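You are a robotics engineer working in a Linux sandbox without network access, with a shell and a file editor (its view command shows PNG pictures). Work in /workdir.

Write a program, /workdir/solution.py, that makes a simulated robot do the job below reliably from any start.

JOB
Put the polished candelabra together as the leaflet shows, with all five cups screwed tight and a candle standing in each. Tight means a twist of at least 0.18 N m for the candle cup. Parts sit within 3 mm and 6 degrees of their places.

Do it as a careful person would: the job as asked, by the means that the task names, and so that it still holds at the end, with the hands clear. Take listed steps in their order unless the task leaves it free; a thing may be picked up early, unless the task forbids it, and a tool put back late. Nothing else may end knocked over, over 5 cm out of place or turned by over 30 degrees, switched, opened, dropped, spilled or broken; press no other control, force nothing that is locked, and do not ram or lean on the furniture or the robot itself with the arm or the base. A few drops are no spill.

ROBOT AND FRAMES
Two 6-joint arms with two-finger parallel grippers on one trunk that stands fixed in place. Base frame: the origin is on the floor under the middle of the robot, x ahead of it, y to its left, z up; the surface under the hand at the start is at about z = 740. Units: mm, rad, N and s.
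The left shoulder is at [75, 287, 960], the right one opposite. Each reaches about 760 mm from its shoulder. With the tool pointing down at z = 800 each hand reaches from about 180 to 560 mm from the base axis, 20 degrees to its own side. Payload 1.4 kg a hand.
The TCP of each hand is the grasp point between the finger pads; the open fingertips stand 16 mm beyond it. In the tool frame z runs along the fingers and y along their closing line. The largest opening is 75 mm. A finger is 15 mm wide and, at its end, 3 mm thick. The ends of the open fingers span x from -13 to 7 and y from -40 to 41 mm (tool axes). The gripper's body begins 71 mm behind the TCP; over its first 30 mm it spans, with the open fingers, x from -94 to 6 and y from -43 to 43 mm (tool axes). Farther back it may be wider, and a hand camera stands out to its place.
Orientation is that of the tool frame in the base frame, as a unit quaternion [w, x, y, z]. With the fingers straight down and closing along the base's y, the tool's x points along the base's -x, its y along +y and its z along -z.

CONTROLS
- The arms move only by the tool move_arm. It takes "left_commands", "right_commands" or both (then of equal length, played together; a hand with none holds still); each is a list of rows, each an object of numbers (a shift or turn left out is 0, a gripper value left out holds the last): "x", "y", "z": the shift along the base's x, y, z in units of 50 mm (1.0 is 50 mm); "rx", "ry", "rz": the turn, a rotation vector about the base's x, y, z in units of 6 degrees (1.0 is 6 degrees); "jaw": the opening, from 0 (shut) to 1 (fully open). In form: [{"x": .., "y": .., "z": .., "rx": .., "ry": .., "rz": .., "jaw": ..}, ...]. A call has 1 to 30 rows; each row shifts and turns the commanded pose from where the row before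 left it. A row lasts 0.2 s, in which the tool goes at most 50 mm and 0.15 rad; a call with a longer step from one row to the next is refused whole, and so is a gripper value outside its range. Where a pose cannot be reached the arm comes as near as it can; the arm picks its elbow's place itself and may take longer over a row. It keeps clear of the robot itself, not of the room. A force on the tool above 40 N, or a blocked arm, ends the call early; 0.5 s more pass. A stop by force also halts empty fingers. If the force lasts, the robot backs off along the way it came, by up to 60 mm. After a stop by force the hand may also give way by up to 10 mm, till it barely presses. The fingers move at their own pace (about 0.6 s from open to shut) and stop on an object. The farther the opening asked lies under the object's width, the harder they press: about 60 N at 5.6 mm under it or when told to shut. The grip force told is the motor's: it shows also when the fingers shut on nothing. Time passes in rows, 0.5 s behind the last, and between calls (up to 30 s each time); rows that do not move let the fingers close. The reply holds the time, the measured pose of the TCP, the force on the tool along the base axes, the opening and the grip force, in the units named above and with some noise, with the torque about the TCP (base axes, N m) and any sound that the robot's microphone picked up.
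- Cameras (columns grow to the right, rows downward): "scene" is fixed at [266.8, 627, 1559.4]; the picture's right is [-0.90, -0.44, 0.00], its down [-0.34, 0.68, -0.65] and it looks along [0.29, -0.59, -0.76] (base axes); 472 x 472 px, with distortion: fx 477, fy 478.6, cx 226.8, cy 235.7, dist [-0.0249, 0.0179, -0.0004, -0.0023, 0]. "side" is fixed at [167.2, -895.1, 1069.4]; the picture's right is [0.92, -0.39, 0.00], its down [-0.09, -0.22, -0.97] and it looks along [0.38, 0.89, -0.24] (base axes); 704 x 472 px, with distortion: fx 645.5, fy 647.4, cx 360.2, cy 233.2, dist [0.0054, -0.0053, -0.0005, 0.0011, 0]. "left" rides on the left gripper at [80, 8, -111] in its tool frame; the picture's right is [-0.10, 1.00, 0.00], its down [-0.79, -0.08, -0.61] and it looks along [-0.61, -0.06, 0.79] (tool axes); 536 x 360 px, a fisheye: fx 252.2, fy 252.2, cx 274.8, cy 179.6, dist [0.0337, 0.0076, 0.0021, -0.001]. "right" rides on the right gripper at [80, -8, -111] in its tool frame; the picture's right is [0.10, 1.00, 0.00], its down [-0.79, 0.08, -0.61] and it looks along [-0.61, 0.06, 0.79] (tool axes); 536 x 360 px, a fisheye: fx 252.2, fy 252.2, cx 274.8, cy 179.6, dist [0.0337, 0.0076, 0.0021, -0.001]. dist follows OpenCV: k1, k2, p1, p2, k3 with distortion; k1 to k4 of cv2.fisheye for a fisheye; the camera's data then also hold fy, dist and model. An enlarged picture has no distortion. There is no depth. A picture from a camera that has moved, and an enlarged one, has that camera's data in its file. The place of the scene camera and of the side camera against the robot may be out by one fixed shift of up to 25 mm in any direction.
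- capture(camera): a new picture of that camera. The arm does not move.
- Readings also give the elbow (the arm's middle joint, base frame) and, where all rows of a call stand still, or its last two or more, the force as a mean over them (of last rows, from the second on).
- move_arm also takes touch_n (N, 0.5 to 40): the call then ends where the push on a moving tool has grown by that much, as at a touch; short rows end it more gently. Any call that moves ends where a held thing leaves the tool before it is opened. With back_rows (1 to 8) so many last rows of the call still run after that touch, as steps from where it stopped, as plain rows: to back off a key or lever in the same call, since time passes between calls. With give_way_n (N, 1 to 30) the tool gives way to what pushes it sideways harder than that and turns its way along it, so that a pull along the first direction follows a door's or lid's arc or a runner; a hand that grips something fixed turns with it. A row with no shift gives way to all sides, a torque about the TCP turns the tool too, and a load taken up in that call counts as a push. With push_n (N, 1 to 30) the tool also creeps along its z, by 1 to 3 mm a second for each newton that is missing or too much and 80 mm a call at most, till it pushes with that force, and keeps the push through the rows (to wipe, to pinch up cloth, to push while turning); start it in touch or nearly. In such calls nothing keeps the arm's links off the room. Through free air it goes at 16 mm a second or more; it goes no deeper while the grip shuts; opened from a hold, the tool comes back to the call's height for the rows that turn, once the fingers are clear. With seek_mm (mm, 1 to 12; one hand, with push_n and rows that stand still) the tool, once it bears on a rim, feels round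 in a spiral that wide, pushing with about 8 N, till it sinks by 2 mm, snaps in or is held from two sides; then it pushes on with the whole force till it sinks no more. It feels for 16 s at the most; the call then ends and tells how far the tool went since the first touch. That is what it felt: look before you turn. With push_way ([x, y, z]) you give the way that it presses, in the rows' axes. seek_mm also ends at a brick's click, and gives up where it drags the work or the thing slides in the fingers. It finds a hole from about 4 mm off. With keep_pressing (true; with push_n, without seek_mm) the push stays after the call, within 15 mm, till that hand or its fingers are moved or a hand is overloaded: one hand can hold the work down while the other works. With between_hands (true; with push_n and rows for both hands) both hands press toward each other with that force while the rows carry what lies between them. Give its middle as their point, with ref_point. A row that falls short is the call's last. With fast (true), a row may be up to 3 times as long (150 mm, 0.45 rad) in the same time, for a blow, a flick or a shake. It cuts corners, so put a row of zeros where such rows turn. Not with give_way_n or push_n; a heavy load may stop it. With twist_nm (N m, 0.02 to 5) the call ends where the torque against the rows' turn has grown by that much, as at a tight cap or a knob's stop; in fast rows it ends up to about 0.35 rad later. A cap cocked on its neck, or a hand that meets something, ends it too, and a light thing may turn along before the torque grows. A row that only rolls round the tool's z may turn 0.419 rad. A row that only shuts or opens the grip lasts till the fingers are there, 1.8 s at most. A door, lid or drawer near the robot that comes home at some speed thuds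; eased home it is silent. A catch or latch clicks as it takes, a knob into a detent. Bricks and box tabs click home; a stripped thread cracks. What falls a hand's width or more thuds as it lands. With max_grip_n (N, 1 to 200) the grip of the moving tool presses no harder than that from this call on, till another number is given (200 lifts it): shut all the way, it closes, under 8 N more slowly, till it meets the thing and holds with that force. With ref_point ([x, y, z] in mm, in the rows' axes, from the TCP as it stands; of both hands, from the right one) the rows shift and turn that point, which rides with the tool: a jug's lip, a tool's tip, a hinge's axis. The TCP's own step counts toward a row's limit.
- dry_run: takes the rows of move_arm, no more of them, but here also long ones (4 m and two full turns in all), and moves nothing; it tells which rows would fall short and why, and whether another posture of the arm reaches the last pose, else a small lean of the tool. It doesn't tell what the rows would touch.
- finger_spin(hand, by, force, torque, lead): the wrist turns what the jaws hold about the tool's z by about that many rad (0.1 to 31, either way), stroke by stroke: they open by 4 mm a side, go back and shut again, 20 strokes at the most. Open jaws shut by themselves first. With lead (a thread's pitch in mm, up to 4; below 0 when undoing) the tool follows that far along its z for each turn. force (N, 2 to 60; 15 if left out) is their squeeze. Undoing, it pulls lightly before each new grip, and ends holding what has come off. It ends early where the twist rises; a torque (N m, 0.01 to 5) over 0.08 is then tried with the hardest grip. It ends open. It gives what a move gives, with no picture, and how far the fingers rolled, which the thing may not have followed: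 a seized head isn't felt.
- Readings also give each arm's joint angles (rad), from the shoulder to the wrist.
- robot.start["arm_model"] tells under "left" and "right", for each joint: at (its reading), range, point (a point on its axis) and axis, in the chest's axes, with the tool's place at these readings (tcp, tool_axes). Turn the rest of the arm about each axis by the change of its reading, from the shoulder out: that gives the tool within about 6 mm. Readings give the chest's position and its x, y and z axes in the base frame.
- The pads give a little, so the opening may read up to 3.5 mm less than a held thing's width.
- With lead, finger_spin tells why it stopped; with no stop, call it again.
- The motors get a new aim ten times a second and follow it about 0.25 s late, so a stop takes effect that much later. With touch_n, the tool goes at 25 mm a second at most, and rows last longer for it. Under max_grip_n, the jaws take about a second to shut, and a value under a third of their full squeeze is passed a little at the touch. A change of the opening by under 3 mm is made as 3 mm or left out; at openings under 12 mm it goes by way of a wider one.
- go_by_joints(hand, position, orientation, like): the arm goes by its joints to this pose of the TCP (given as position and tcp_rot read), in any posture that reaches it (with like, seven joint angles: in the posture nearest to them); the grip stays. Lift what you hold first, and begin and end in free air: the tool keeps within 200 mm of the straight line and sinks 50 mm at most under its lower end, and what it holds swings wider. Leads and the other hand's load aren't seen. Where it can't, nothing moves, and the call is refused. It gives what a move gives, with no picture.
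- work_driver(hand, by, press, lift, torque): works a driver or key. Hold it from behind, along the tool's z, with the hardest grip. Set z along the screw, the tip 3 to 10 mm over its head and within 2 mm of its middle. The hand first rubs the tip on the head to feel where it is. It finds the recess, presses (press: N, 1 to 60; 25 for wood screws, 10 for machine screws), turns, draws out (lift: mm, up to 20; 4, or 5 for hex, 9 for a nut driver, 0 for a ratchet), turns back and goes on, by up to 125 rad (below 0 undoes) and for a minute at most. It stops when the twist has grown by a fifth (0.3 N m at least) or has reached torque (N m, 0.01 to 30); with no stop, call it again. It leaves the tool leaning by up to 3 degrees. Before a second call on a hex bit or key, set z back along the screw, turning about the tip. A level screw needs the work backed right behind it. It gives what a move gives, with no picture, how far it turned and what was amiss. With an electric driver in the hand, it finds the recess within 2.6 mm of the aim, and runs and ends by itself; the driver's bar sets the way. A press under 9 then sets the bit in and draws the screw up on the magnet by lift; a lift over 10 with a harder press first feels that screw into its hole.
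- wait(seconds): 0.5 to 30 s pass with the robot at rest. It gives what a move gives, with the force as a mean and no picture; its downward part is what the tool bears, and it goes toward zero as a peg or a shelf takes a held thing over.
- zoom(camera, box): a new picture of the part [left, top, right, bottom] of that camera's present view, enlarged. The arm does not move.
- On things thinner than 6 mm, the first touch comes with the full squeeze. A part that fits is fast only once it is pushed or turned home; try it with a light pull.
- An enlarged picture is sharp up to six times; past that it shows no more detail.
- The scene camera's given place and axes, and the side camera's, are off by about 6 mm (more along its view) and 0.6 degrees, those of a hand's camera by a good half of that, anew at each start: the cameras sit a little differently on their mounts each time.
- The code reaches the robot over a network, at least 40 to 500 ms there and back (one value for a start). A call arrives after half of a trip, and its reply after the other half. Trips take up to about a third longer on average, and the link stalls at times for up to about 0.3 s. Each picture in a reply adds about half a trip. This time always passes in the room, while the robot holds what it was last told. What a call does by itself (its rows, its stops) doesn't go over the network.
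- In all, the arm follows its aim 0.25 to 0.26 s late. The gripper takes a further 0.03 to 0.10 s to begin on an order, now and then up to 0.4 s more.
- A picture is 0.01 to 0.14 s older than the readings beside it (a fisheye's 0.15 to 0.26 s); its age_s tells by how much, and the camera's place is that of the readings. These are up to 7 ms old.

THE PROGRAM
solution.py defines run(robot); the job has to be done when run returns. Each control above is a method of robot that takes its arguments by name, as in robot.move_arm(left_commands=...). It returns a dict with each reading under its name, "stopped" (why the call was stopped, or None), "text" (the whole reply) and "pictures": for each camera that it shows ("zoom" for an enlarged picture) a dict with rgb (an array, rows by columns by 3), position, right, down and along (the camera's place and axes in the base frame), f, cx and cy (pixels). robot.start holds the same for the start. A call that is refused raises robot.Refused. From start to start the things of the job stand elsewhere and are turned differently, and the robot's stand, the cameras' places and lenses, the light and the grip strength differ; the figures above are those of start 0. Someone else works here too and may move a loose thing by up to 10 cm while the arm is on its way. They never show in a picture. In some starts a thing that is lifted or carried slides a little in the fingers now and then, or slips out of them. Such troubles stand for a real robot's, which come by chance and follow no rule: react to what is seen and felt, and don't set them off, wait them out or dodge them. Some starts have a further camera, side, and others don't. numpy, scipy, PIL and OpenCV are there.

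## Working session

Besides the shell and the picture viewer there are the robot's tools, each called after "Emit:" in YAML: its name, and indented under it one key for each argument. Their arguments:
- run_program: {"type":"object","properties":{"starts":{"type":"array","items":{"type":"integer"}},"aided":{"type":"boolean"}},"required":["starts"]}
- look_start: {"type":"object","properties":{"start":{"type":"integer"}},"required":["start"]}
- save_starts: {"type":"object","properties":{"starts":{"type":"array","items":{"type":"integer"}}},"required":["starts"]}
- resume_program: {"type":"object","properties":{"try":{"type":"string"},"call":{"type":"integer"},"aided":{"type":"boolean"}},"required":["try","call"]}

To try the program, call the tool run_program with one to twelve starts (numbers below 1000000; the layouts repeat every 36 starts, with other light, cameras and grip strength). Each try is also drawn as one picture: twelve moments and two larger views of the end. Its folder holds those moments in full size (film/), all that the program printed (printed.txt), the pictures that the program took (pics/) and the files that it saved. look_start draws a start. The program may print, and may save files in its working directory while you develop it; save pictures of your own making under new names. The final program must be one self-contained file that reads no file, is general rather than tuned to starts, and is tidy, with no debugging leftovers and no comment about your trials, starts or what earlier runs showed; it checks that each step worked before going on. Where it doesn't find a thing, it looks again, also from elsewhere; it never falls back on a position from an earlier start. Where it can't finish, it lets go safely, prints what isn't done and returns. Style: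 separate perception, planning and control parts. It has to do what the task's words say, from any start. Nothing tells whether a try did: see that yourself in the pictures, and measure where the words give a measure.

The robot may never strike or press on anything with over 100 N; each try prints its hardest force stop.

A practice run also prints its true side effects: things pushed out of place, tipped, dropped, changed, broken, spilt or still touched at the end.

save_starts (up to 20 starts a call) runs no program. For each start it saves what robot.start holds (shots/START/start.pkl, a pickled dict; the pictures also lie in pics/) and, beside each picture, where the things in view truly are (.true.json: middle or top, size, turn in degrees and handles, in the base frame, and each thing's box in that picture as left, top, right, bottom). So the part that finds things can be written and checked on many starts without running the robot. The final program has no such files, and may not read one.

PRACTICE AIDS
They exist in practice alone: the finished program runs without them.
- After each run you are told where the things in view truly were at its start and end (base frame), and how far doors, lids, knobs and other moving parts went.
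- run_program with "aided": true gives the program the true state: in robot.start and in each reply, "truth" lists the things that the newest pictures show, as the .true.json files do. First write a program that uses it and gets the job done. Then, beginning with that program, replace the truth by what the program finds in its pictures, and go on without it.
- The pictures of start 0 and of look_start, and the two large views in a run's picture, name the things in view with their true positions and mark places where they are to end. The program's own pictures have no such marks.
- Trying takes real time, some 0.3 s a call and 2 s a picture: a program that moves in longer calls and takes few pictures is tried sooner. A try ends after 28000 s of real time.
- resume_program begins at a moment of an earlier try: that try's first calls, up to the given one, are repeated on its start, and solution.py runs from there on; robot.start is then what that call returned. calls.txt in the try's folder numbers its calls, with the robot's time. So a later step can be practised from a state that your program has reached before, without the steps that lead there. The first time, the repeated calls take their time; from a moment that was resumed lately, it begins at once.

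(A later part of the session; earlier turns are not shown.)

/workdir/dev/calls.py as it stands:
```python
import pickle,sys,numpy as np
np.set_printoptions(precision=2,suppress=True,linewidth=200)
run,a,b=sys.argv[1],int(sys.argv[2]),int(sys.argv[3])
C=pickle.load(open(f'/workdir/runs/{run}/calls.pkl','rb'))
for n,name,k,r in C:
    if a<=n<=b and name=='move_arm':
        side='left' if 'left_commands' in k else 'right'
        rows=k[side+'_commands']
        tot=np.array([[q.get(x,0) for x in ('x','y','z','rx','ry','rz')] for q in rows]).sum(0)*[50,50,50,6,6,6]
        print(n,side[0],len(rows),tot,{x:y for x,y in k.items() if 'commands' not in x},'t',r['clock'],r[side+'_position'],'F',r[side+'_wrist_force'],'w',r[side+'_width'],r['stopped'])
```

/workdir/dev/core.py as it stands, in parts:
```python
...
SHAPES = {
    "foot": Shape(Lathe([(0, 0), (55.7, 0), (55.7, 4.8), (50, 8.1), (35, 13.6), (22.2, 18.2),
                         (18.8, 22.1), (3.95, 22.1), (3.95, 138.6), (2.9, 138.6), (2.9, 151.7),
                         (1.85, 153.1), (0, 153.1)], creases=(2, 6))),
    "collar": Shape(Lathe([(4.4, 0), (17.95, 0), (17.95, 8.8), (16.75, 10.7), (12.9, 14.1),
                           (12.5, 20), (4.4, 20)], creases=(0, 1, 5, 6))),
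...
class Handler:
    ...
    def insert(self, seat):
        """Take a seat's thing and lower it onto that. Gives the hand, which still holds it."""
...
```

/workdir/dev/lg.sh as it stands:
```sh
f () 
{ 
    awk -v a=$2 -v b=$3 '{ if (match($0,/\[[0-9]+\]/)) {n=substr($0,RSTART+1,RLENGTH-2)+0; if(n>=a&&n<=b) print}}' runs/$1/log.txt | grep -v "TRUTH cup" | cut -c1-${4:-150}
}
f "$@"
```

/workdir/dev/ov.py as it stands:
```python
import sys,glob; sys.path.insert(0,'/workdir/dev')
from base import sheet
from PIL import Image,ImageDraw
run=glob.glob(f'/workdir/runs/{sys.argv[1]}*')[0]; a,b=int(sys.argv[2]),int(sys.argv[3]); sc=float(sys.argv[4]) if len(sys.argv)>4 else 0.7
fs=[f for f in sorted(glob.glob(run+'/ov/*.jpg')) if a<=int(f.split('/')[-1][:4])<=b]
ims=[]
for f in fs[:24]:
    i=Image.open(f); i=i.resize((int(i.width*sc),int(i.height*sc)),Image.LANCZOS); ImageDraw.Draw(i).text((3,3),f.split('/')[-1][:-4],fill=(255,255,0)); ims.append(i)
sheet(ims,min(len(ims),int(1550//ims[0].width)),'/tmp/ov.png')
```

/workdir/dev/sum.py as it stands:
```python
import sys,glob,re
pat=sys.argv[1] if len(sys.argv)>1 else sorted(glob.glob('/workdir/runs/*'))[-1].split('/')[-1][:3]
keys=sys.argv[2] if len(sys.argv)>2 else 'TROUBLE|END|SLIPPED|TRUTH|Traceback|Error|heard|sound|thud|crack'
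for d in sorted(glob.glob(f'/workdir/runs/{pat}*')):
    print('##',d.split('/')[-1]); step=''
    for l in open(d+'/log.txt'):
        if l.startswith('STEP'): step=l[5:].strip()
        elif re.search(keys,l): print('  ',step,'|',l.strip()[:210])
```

```bash
cd /workdir; python3 dev/sum.py 022 'TROUBLE|END|TRUTH.*tilted|FIND|FOUND|RESCUE|RECOV|FAILED|DROPP|Error|File.*core' | cut -c1-170 | head -120
```

```text
## 022_start36
   drop cup 100 0 0.5 | [81] DROPPING from [326.43 -82.76 840.65]
   drop cup 100 0 0.5 | [83] TROUBLE Trouble('the cup has slipped out of the fingers')
   drop cup 100 0 0.5 | [85] FIND cup [327.   -82.08 740.  ]
   drop cup 100 0 0.5 | [87] FOUND cup [326.32 -82.98 740.  ] [ 0. -0.  1.]
   drop cup 100 0 0.5 | [98] RECOVERED cup
   drop pan 100 0 0.5 | [115] DROPPING from [361.34 -70.88 838.62]
   drop pan 100 0 0.5 | [117] TROUBLE Trouble('the pan has slipped out of the fingers')
   drop pan 100 0 0.5 | [119] FIND pan [361.08 -70.04 740.  ]
   drop pan 100 0 0.5 | [124] FOUND pan [359.72 -55.16 740.  ] [0. 0. 1.]
   drop pan 100 0 0.5 | [132] RECOVERED pan
   drop candle 60 0 0.6 | [153] DROPPING from [374.21 -45.02 802.26]
   drop candle 60 0 0.6 | [155] TROUBLE Trouble('the candle has slipped out of the fingers')
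   drop candle 60 0 0.6 | [157] FIND candle [373.52 -43.82 740.  ]
   drop candle 60 0 0.6 | [159] FOUND candle [373.84 -44.6  740.  ] [-0. -0.  1.]
   drop candle 60 0 0.6 | [167] RECOVERED candle
   drop sleeve 80 0 0.3 | [189] DROPPING from [338.75 185.24 827.21]
   drop sleeve 80 0 0.3 | [191] TROUBLE Trouble('the sleeve has slipped out of the fingers')
   drop sleeve 80 0 0.3 | [193] FIND sleeve [338.54 184.87 740.  ]
   drop sleeve 80 0 0.3 | [195] FOUND sleeve [338.41 184.73 740.  ] [-0.  0.  1.]
   drop sleeve 80 0 0.3 | [197] TROUBLE Trouble('the sleeve is not where it was')
   drop sleeve 80 0 0.3 | [199] FIND sleeve [338.41 184.73 740.  ]
   drop sleeve 80 0 0.3 | [204] FOUND sleeve [337.83 184.36 740.  ] [-0.  0.  1.]
   drop sleeve 80 0 0.3 | [206] TROUBLE Trouble('the sleeve is not where it was')
   drop sleeve 80 0 0.3 | [208] FIND sleeve [337.83 184.36 740.  ]
   drop sleeve 80 0 0.3 | [213] FOUND sleeve [336.05 182.74 740.  ] [-0.  0.  1.]
   drop sleeve 80 0 0.3 | [215] TROUBLE Trouble('the sleeve is not where it was')
   drop sleeve 80 0 0.3 | [217] FIND sleeve [336.05 182.74 740.  ]
   drop sleeve 80 0 0.3 | [222] FOUND sleeve [336.04 182.73 740.  ] [-0.  0.  1.]
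   drop sleeve 80 0 0.3 | [224] TROUBLE Trouble('the sleeve is not where it was')
   drop sleeve 80 0 0.3 | [226] FIND sleeve [336.04 182.73 740.  ]
   drop sleeve 80 0 0.3 | [231] FOUND sleeve [336.05 182.73 740.  ] [-0.  0.  1.]
   drop sleeve 80 0 0.3 | [233] TROUBLE Trouble('the sleeve is not where it was')
   drop sleeve 80 0 0.3 | [235] FIND sleeve [336.05 182.73 740.  ]
   drop sleeve 80 0 0.3 | [240] FOUND sleeve [336.06 182.73 740.  ] [-0.  0.  1.]
   drop sleeve 80 0 0.3 | [242] TROUBLE Trouble('the sleeve is not where it was')
   drop sleeve 80 0 0.3 | [244] FIND sleeve [336.06 182.73 740.  ]
   drop sleeve 80 0 0.3 | [249] FOUND sleeve [330.02 202.68 752.17] [-0.15 -0.99  0.  ]
   drop sleeve 80 0 0.3 | [249] RESCUE sleeve [330.02 202.68 752.17] [-0.15 -0.99  0.  ]
   drop sleeve 80 0 0.3 | File "/workdir/dev/core.py", line 2102, in attempt
   drop sleeve 80 0 0.3 | File "/workdir/dev/core.py", line 1916, in take
   drop sleeve 80 0 0.3 | File "/workdir/dev/core.py", line 1998, in rescue
   drop sleeve 80 0 0.3 | File "/workdir/dev/core.py", line 1518, in plan_rescue
   drop sleeve 80 0 0.3 | File "/workdir/dev/core.py", line 1511, in swung
   drop sleeve 80 0 0.3 | File "/workdir/dev/core.py", line 1491, in plan_move
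   drop sleeve 80 0 0.3 | TypeError: can't multiply sequence by non-int of type 'numpy.bool'
   drop sleeve 80 0 0.3 | END CRASH at standing the foot real 484 cpu 61 {'zoom': (109, 135), 'move_arm': (121, 233), 'capture': (15, 19), 'wait': (4, 5)}
## 022_start37
   standing the foot | [52] TROUBLE Trouble('the foot is not where it was')
   standing the foot | [54] FIND foot [462.42  49.89 740.  ]
   standing the foot | [59] FOUND foot [417.22 115.77 740.  ] [ 0. -0.  1.]
   drop pan 30 0 0.15 | [90] DROPPING from [ 501.79 -116.54  780.64]
   drop pan 30 0 0.15 | [92] TROUBLE Trouble('the pan has slipped out of the fingers')
   drop pan 30 0 0.15 | [94] FIND pan [ 501.98 -116.18  750.  ]
   drop pan 30 0 0.15 | [96] FOUND pan [ 501.35 -115.01  750.  ] [-0.  0.  1.]
   drop pan 30 0 0.15 | [107] RECOVERED pan
   drop cup 30 0 0.15 | [124] DROPPING from [ 438.47 -124.14  780.06]
   drop cup 30 0 0.15 | [126] TROUBLE Trouble('the cup has slipped out of the fingers')
   drop cup 30 0 0.15 | [128] FIND cup [ 438.26 -124.01  750.  ]
   drop cup 30 0 0.15 | [130] FOUND cup [ 438.84 -124.56  750.  ] [ 0. -0.  1.]
   drop cup 30 0 0.15 | [139] RECOVERED cup
   drop cup 30 0 0.15 | [142] TROUBLE Trouble('the cup has slipped out of the fingers')
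   drop cup 30 0 0.15 | [144] FIND cup [ 351.93 -166.19  740.  ]
   drop cup 30 0 0.15 | [151] FOUND cup [ 372.85 -154.98  740.  ] [-0. -0.  1.]
   drop candle 30 0 0.1 | [164] DROPPING from [ 580.24 -116.08  777.75]
   drop candle 30 0 0.1 | [166] TROUBLE Trouble('the candle has slipped out of the fingers')
   drop candle 30 0 0.1 | [168] FIND candle [ 580.97 -116.05  750.  ]
   drop candle 30 0 0.1 | [170] FOUND candle [ 578.68 -116.1   750.  ] [0. 0. 1.]
   drop candle 30 0 0.1 | [180] RECOVERED candle
   drop collar 100 10 0.3 | [197] FAILED collar there is no clear way
   drop collar 100 10 0.3 | END done real 443 cpu 62 {'zoom': (87, 117), 'move_arm': (106, 213), 'capture': (10, 14), 'wait': (3, 5)}
## 022_start38
   standing the foot | [65] FIND foot [286.1   20.41 740.  ]
   standing the foot | [67] FOUND foot [285.19  20.32 740.  ] [0. 0. 1.]
   drop baluster 100 10 0.3 | [80] DROPPING from [340.57 155.37 837.13]
   drop baluster 100 10 0.3 | [82] TROUBLE Trouble('the baluster has slipped out of the fingers')
   drop baluster 100 10 0.3 | [83] TRUTH baluster tilted [350.0, 473.0, 17.0] 108 -40.0
   drop baluster 100 10 0.3 | [84] FIND baluster [335.99 156.84 740.  ]
   drop baluster 100 10 0.3 | [169] FOUND baluster [ 492.1  -626.02  760.29] [-0.98 -0.19 -0.01]
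   drop baluster 100 10 0.3 | [169] RESCUE baluster [ 492.1  -626.02  760.29] [-0.98 -0.19 -0.01]
   drop baluster 100 10 0.3 | File "/workdir/dev/core.py", line 2102, in attempt
   drop baluster 100 10 0.3 | File "/workdir/dev/core.py", line 1916, in take
   drop baluster 100 10 0.3 | File "/workdir/dev/core.py", line 1998, in rescue
   drop baluster 100 10 0.3 | File "/workdir/dev/core.py", line 1518, in plan_rescue
   drop baluster 100 10 0.3 | File "/workdir/dev/core.py", line 1511, in swung
   drop baluster 100 10 0.3 | File "/workdir/dev/core.py", line 1491, in plan_move
   drop baluster 100 10 0.3 | TypeError: can't multiply sequence by non-int of type 'numpy.bool'
   drop baluster 100 10 0.3 | END CRASH at standing the foot real 365 cpu 70 {'zoom': (116, 160), 'move_arm': (39, 85), 'capture': (13, 18), 'wait': (1, 2)}
## 022_start39
   standing the foot | [55] TROUBLE Trouble('the hand does not get down to the foot')
   drop candle 30 0 0.7 | [88] DROPPING from [387.17 -53.85 769.69]
   drop candle 30 0 0.7 | [90] TROUBLE Trouble('the candle has slipped out of the fingers')
   drop candle 30 0 0.7 | [92] FIND candle [387.   -53.97 740.  ]
   drop candle 30 0 0.7 | [93] FOUND candle [386.67 -54.22 740.  ] [-0. -0.  1.]
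   drop candle 30 0 0.7 | [102] RECOVERED candle
   drop collar 40 15 0.3 | [123] FAILED collar there is no clear way
   drop cup 140 0 0.3 | [143] DROPPING from [427.53 -60.21 880.01]
   drop cup 140 0 0.3 | [145] TROUBLE Trouble('the cup has slipped out of the fingers')
   drop cup 140 0 0.3 | [147] FIND cup [427.53 -59.94 740.  ]
   drop cup 140 0 0.3 | [149] FOUND cup [427.38 -59.2  740.  ] [0. 0. 1.]
   drop cup 140 0 0.3 | [157] RECOVERED cup
   drop baluster 30 20 0.3 | [179] DROPPING from [299.94 115.67 767.69]
   drop baluster 30 20 0.3 | [181] TROUBLE Trouble('the baluster has slipped out of the fingers')
   drop baluster 30 20 0.3 | [182] TRUTH baluster tilted [271.0, 150.0, 757.0] 108 -175.0
   drop baluster 30 20 0.3 | [183] FIND baluster [295.42 119.09 740.  ]
   drop baluster 30 20 0.3 | [327] TROUBLE Hopeless('the baluster is nowhere to be seen')
   drop baluster 30 20 0.3 | [329] FAILED baluster the baluster is nowhere to be seen
   drop baluster 30 20 0.3 | END done real 613 cpu 92 {'zoom': (182, 207), 'move_arm': (123, 252), 'capture': (22, 28), 'wait': (3, 4)}
```

```bash
cd /workdir; bash dev/lg.sh 022_start36 193 206 190; bash dev/lg.sh 022_start38 60 67 190; bash dev/lg.sh 022_start39 49 58 190; python3 dev/ov.py 022_start36 193 206 0.6
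```

```text
  [193] FIND sleeve [338.54 184.87 740.  ]
   [195] left sleeve f=1449 score 0.78 n=336 chi=2.2 d=[-0.2 -0.5  1.4] [-0.1 -0.1 -0. ]
   [195] identify sleeve by left: True [([339.0, 185.0, 740.0], 1), ([358.0, 267.0, 740.0], 1)] [0.78, 0.01, 0.78] -> (array([338.41, 184.73, 740.  ]), array([-0.,  0.,  1.]))
  [195] FOUND sleeve [338.41 184.73 740.  ] [-0.  0.  1.] 
   [197] left MISS sleeve f=1518 score 0.26 n=130 chi=1.8 d=[-6.5  5.7 -0. ] [0.1 0.  0. ]
  [197] TROUBLE Trouble('the sleeve is not where it was')
  [199] FIND sleeve [338.41 184.73 740.  ]
   [201] identify sleeve by left: False [([338.0, 185.0, 740.0], 1), ([358.0, 267.0, 740.0], 1)] [0.33, 0.01] -> 
   [204] scene sleeve f=2972 score 0.66 n=108 chi=0.3 d=[-0.9 -0.7 -0.5] [-0.  0. -0.]
   [204] identify sleeve by scene: True [([338.0, 185.0, 740.0], 1), ([358.0, 267.0, 740.0], 1)] [0.66, 0.0, 0.66] -> (array([337.83, 184.36, 740.  ]), array([-0.,  0.,  1.]))
  [204] FOUND sleeve [337.83 184.36 740.  ] [-0.  0.  1.] 
   [206] left MISS sleeve f=1526 score 0.26 n=131 chi=1.5 d=[-5.3  5.2  0.1] [ 0.1 -0.   0. ]
  [206] TROUBLE Trouble('the sleeve is not where it was')
   [61] left foot f=383 score 0.84 n=433 chi=2.3 d=[ 0.4 -0.6 -0.1] [-0.3 -0.2  0. ]
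  [65] FIND foot [286.1   20.41 740.  ]
   [65] identify foot by left: False [([286.0, 20.0, 740.0], 1)] [] -> 
   [67] scene foot f=2505 score 0.79 n=592 chi=0.3 d=[-0.9 -0.2 -0.1] [-0.  0. -0.]
   [67] identify foot by scene: True [([286.0, 20.0, 740.0], 1)] [0.79, 0.79] -> (array([285.19,  20.32, 740.  ]), array([0., 0., 1.]))
  [67] FOUND foot [285.19  20.32 740.  ] [0. 0. 1.] 
   [49] side collar f=3649 score 0.90 n=134 chi=1.6 d=[-0.2 -0.3  0. ] [ 0.  -0.1 -0. ]
   [50] side MISS sleeve f=3649 score 0.00 n=0 chi=0.0 d=[0. 0. 0.] [0. 0. 0.]
   [52] left foot f=644 score 0.80 n=504 chi=1.7 d=[1.1 1.2 1.7] [-0.1 -0.1 -0. ]
   [55] left foot f=388 score 0.79 n=512 chi=2.0 d=[-1.2 -0.4 -0.5] [-0.1  0.1  0. ]
  [55] TROUBLE Trouble('the hand does not get down to the foot')
```

View /tmp/ov.png

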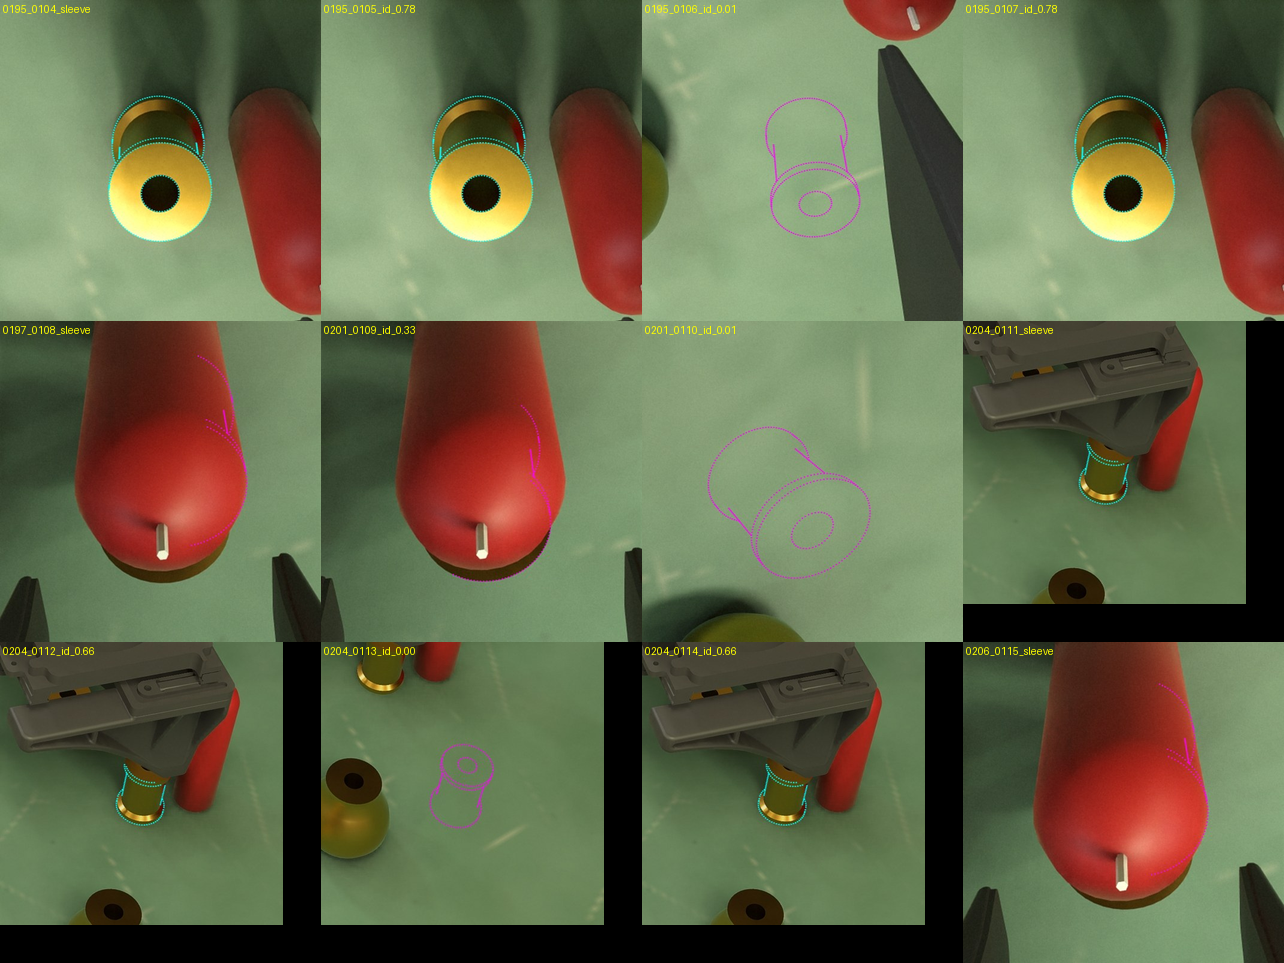

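```bash
cd /workdir; python3 dev/calls.py 022_start39 50 60 | cut -c1-260; python3 - <<'E'
import sys; sys.path.insert(0,'/workdir/dev')
from core import *
# stable resting tilts from the profile's hull and centre of mass
for k in ('collar','baluster','sleeve','pan','cup','candle'):
    L=SHAPES[k].solids[0]; c=L.corner; d=np.roll(c,-1,0)
    t=np.linspace(0,1,50)[:,None,None]; p=c+t*(d-c); dz=(d-c)[:,1]
    V=(p[...,0]**2*dz).sum(); z=(p[...,0]**2*p[...,1]*dz).sum()/V
    pts=np.vstack([c,c*[-1,1]]); h=ConvexHull(pts); out=[]
    for (i,j),e in zip(h.simplices,h.equations):
        a,b=pts[i],pts[j]; s=(np.array([0,z])-a)@(b-a)/((b-a)@(b-a))
        if -0.1<s<1.1 and e[0]>=-1e-6: out.append((round(np.degrees(np.arccos(-e[1]))),round(s,2),round(np.linalg.norm(b-a),1)))
    print(k,round(z,1),out)
E
python3 dev/ov.py 022_start39 183 200 0.5
```

```text
51 l 22 [ 244.2  -377.14  -27.31   -8.13  -22.97  -35.91] {} t 79.0 [500.3, 48.6, 922.2] F [3.1, -3.0, 1.0] w 36.0 None
53 l 3 [ 5.11  2.62  0.67 -0.35 -0.68  0.04] {} t 80.4 [504.5, 51.3, 923.3] F [-3.5, 1.2, -0.9] w 36.0 None
54 l 17 [  1.34  -0.54 -63.53  -0.32   0.08   0.34] {'touch_n': 20} t 84.3 [508.6, 52.0, 860.3] F [0.0, 0.1, 1.6] w 36.0 None
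56 l 3 [0. 0. 0. 0. 0. 0.] {} t 86.0 [508.0, 52.5, 859.9] F [1.1, -0.8, 0.5] w 46.0 None
57 l 3 [-0.58 -1.06 -0.01 -0.    0.   -0.14] {} t 87.1 [508.0, 51.6, 859.8] F [-3.4, 2.6, -0.2] w 46.0 None
58 l 8 [-3.95 -2.45 62.47  0.1   0.24  0.05] {} t 89.6 [504.6, 46.2, 919.5] F [0.9, -0.8, -1.8] w 36.0 None
60 l 16 [ -0.03   3.4  -59.56   0.4    0.22   0.56] {'touch_n': 20} t 93.7 [503.4, 50.2, 864.7] F [-3.1, 0.5, 0.9] w 36.0 None
collar 8.4 [(0, np.float64(0.5), np.float64(35.9)), (180, np.float64(0.5), np.float64(25.0)), (90, np.float64(0.05), np.float64(8.8)), (116, np.float64(0.6), np.float64(12.5))]
baluster 18.2 [(180, np.float64(0.5), np.float64(26.0)), (103, np.float64(-0.09), np.float64(6.7)), (107, np.float64(0.09), np.float64(20.9)), (84, np.float64(1.1), np.float64(4.5)), (65, np.float64(0.26), np.float64(7.2)), (42, np.float64(0.49), np.float64(6.7)), (0, np.float64(0.5), np.float64(24.0))]
sleeve 17.0 [(0, np.float64(0.5), np.float64(24.0)), (90, np.float64(0.5), np.float64(34.0)), (180, np.float64(0.5), np.float64(24.0))]
pan 4.1 [(0, np.float64(0.5), np.float64(17.2)), (180, np.float64(0.5), np.float64(48.9))]
cup 15.7 [(0, np.float64(0.5), np.float64(20.8)), (180, np.float64(0.5), np.float64(30.0)), (77, np.float64(0.03), np.float64(13.4)), (86, np.float64(0.08), np.float64(21.1))]
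candle 41.3 [(90, np.float64(0.47), np.float64(74.2)), (180, np.float64(0.5), np.float64(6.2)), (0, np.float64(0.5), np.float64(17.6))]
```

View /tmp/ov.png

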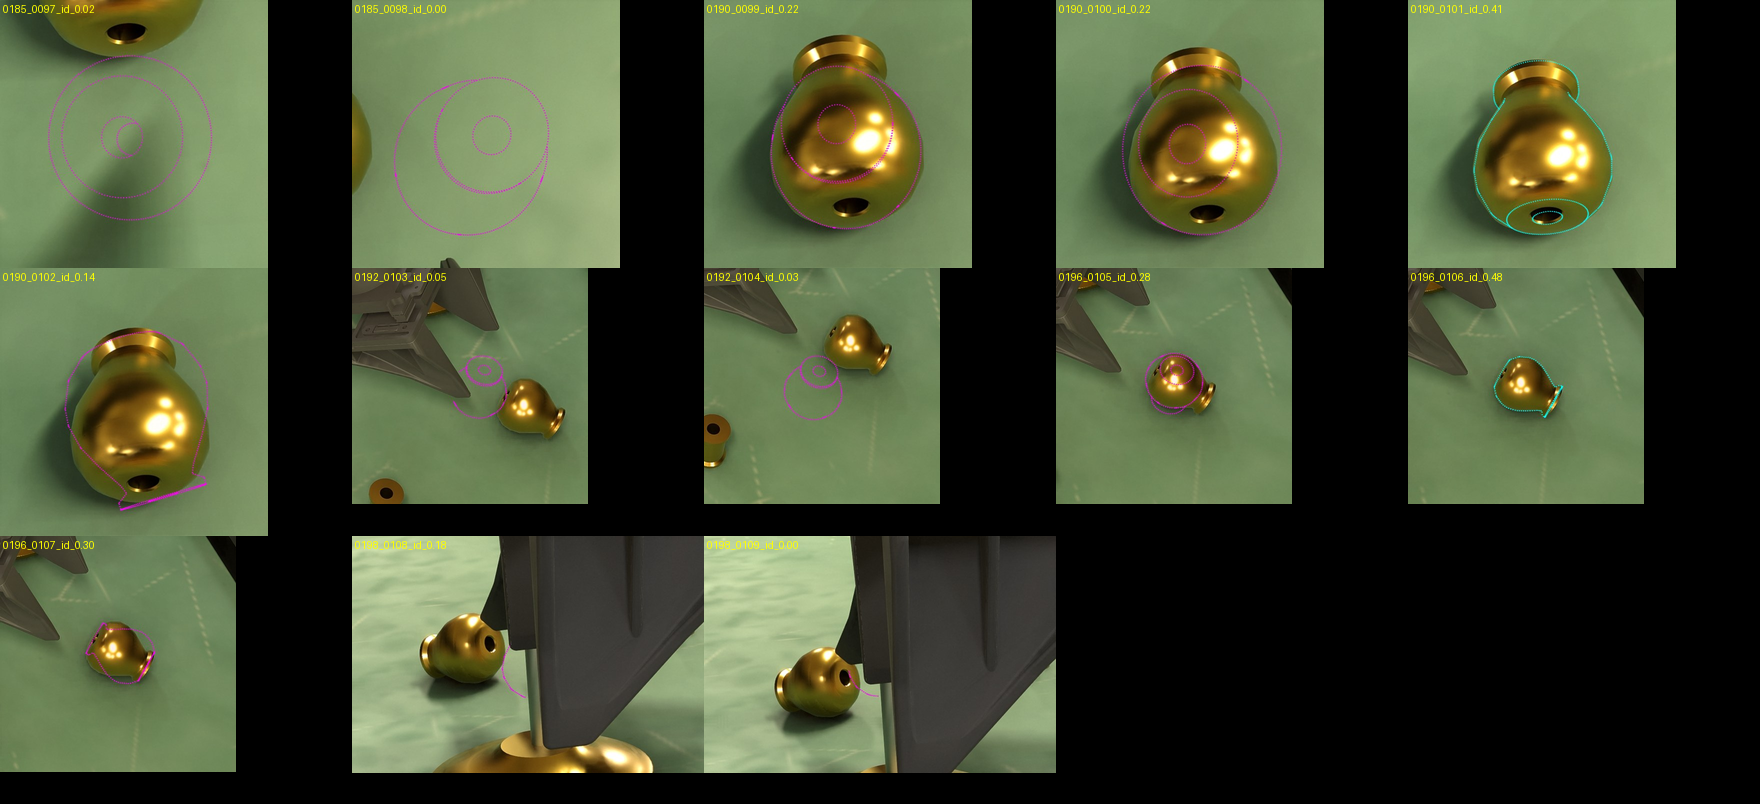

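```bash
cd /workdir; grep -h "identify" runs/022_*/log.txt | awk '{ if (match($0,/\[[0-9]+\]/)) {n=substr($0,RSTART+1,RLENGTH-2)+0; if(n>50) print}}' | grep True | sed 's/array//g' | cut -c1-210 | head -40;  grep -h "identify" runs/022_start38/log.txt | grep False | grep -o '\[0\.[0-9, .]*\]' | tr -d '[],' | tr ' ' '\n' | sort -n | tail -8 | xargs; python3 dev/ov.py 022_start38 166 169 0.5
```

```text
   [87] identify cup by right: True [([327.0, -82.0, 740.0], 1), ([357.0, -163.0, 749.0], 1)] [0.8, 0.04, 0.8] -> (([326.32, -82.98, 740.  ]), ([ 0., -0.,  1.]))
   [124] identify pan by right: True [([358.0, -55.0, 740.0], 1), ([361.0, -58.0, 749.0], -1)] [0.72, 0.64, 0.72] -> (([359.72, -55.16, 740.  ]), ([0., 0., 1.]))
   [159] identify candle by right: True [([374.0, -44.0, 740.0], 1), ([495.0, -106.0, 750.0], 1)] [0.89, 0.12, 0.89] -> (([373.84, -44.6 , 740.  ]), ([-0., -0.,  1.]))
   [195] identify sleeve by left: True [([339.0, 185.0, 740.0], 1), ([358.0, 267.0, 740.0], 1)] [0.78, 0.01, 0.78] -> (([338.41, 184.73, 740.  ]), ([-0.,  0.,  1.]))
   [204] identify sleeve by scene: True [([338.0, 185.0, 740.0], 1), ([358.0, 267.0, 740.0], 1)] [0.66, 0.0, 0.66] -> (([337.83, 184.36, 740.  ]), ([-0.,  0.,  1.]))
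   [213] identify sleeve by scene: True [([338.0, 184.0, 740.0], 1), ([358.0, 267.0, 740.0], 1)] [0.68, 0.0, 0.68] -> (([336.05, 182.74, 740.  ]), ([-0.,  0.,  1.]))
   [222] identify sleeve by scene: True [([336.0, 183.0, 740.0], 1), ([358.0, 267.0, 740.0], 1)] [0.65, 0.01, 0.65] -> (([336.04, 182.73, 740.  ]), ([-0.,  0.,  1.]))
   [231] identify sleeve by scene: True [([336.0, 183.0, 740.0], 1), ([358.0, 267.0, 740.0], 1)] [0.64, 0.01, 0.64] -> (([336.05, 182.73, 740.  ]), ([-0.,  0.,  1.]))
   [240] identify sleeve by scene: True [([336.0, 183.0, 740.0], 1), ([358.0, 267.0, 740.0], 1)] [0.65, 0.0, 0.65] -> (([336.06, 182.73, 740.  ]), ([-0.,  0.,  1.]))
   [249] identify sleeve by left: True [([333.0, 203.0, 752.0], 0), ([333.0, 169.0, 752.0], 0)] [0.73, 0.52, 0.73, 0.72] -> (([330.02, 202.68, 752.17]), ([-0.15, -0.99,  0.  ]))
   [59] identify foot by scene: True [([417.0, 116.0, 740.0], 1)] [0.83, 0.83] -> (([417.22, 115.77, 740.  ]), ([ 0., -0.,  1.]))
   [96] identify pan by right: True [([502.0, -116.0, 750.0], 1), ([540.0, -138.0, 756.0], 1)] [0.74, 0.1, 0.74] -> (([ 501.35, -115.01,  750.  ]), ([-0.,  0.,  1.]))
   [130] identify cup by right: True [([438.0, -124.0, 750.0], 1), ([465.0, -146.0, 749.0], 1)] [0.75, 0.06, 0.75] -> (([ 438.84, -124.56,  750.  ]), ([ 0., -0.,  1.]))
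   [151] identify cup by right: True [([373.0, -154.0, 740.0], 1), ([379.0, -151.0, 776.0], -1), ([359.0, -160.0, 755.0], 0), ([393.0, -148.0, 755.0], 0)] [0.8, 0.21, 0.31, 0.16, 0.8] -> (([ 372.85, -154.98,  7
   [170] identify candle by right: True [([581.0, -116.0, 750.0], 1), ([613.0, -129.0, 749.0], 1)] [0.81, 0.27, 0.81] -> (([ 578.68, -116.1 ,  750.  ]), ([0., 0., 1.]))
   [67] identify foot by scene: True [([286.0, 20.0, 740.0], 1)] [0.79, 0.79] -> (([285.19,  20.32, 740.  ]), ([0., 0., 1.]))
   [169] identify baluster by side: True [([450.0, -630.0, 760.0], 0), ([492.0, -622.0, 760.0], 0)] [0.54, 0.59, 0.59, 0.59] -> (([ 492.1 , -626.02,  760.29]), ([-0.98, -0.19, -0.01]))
   [93] identify candle by right: True [([387.0, -54.0, 740.0], 1)] [0.9, 0.9] -> (([386.67, -54.22, 740.  ]), ([-0., -0.,  1.]))
   [149] identify cup by right: True [([428.0, -60.0, 740.0], 1), ([492.0, -82.0, 750.0], 1)] [0.76, 0.05, 0.76] -> (([427.38, -59.2 , 740.  ]), ([0., 0., 1.]))
0.47 0.47 0.47 0.48 0.48 0.5 0.5 0.51
```

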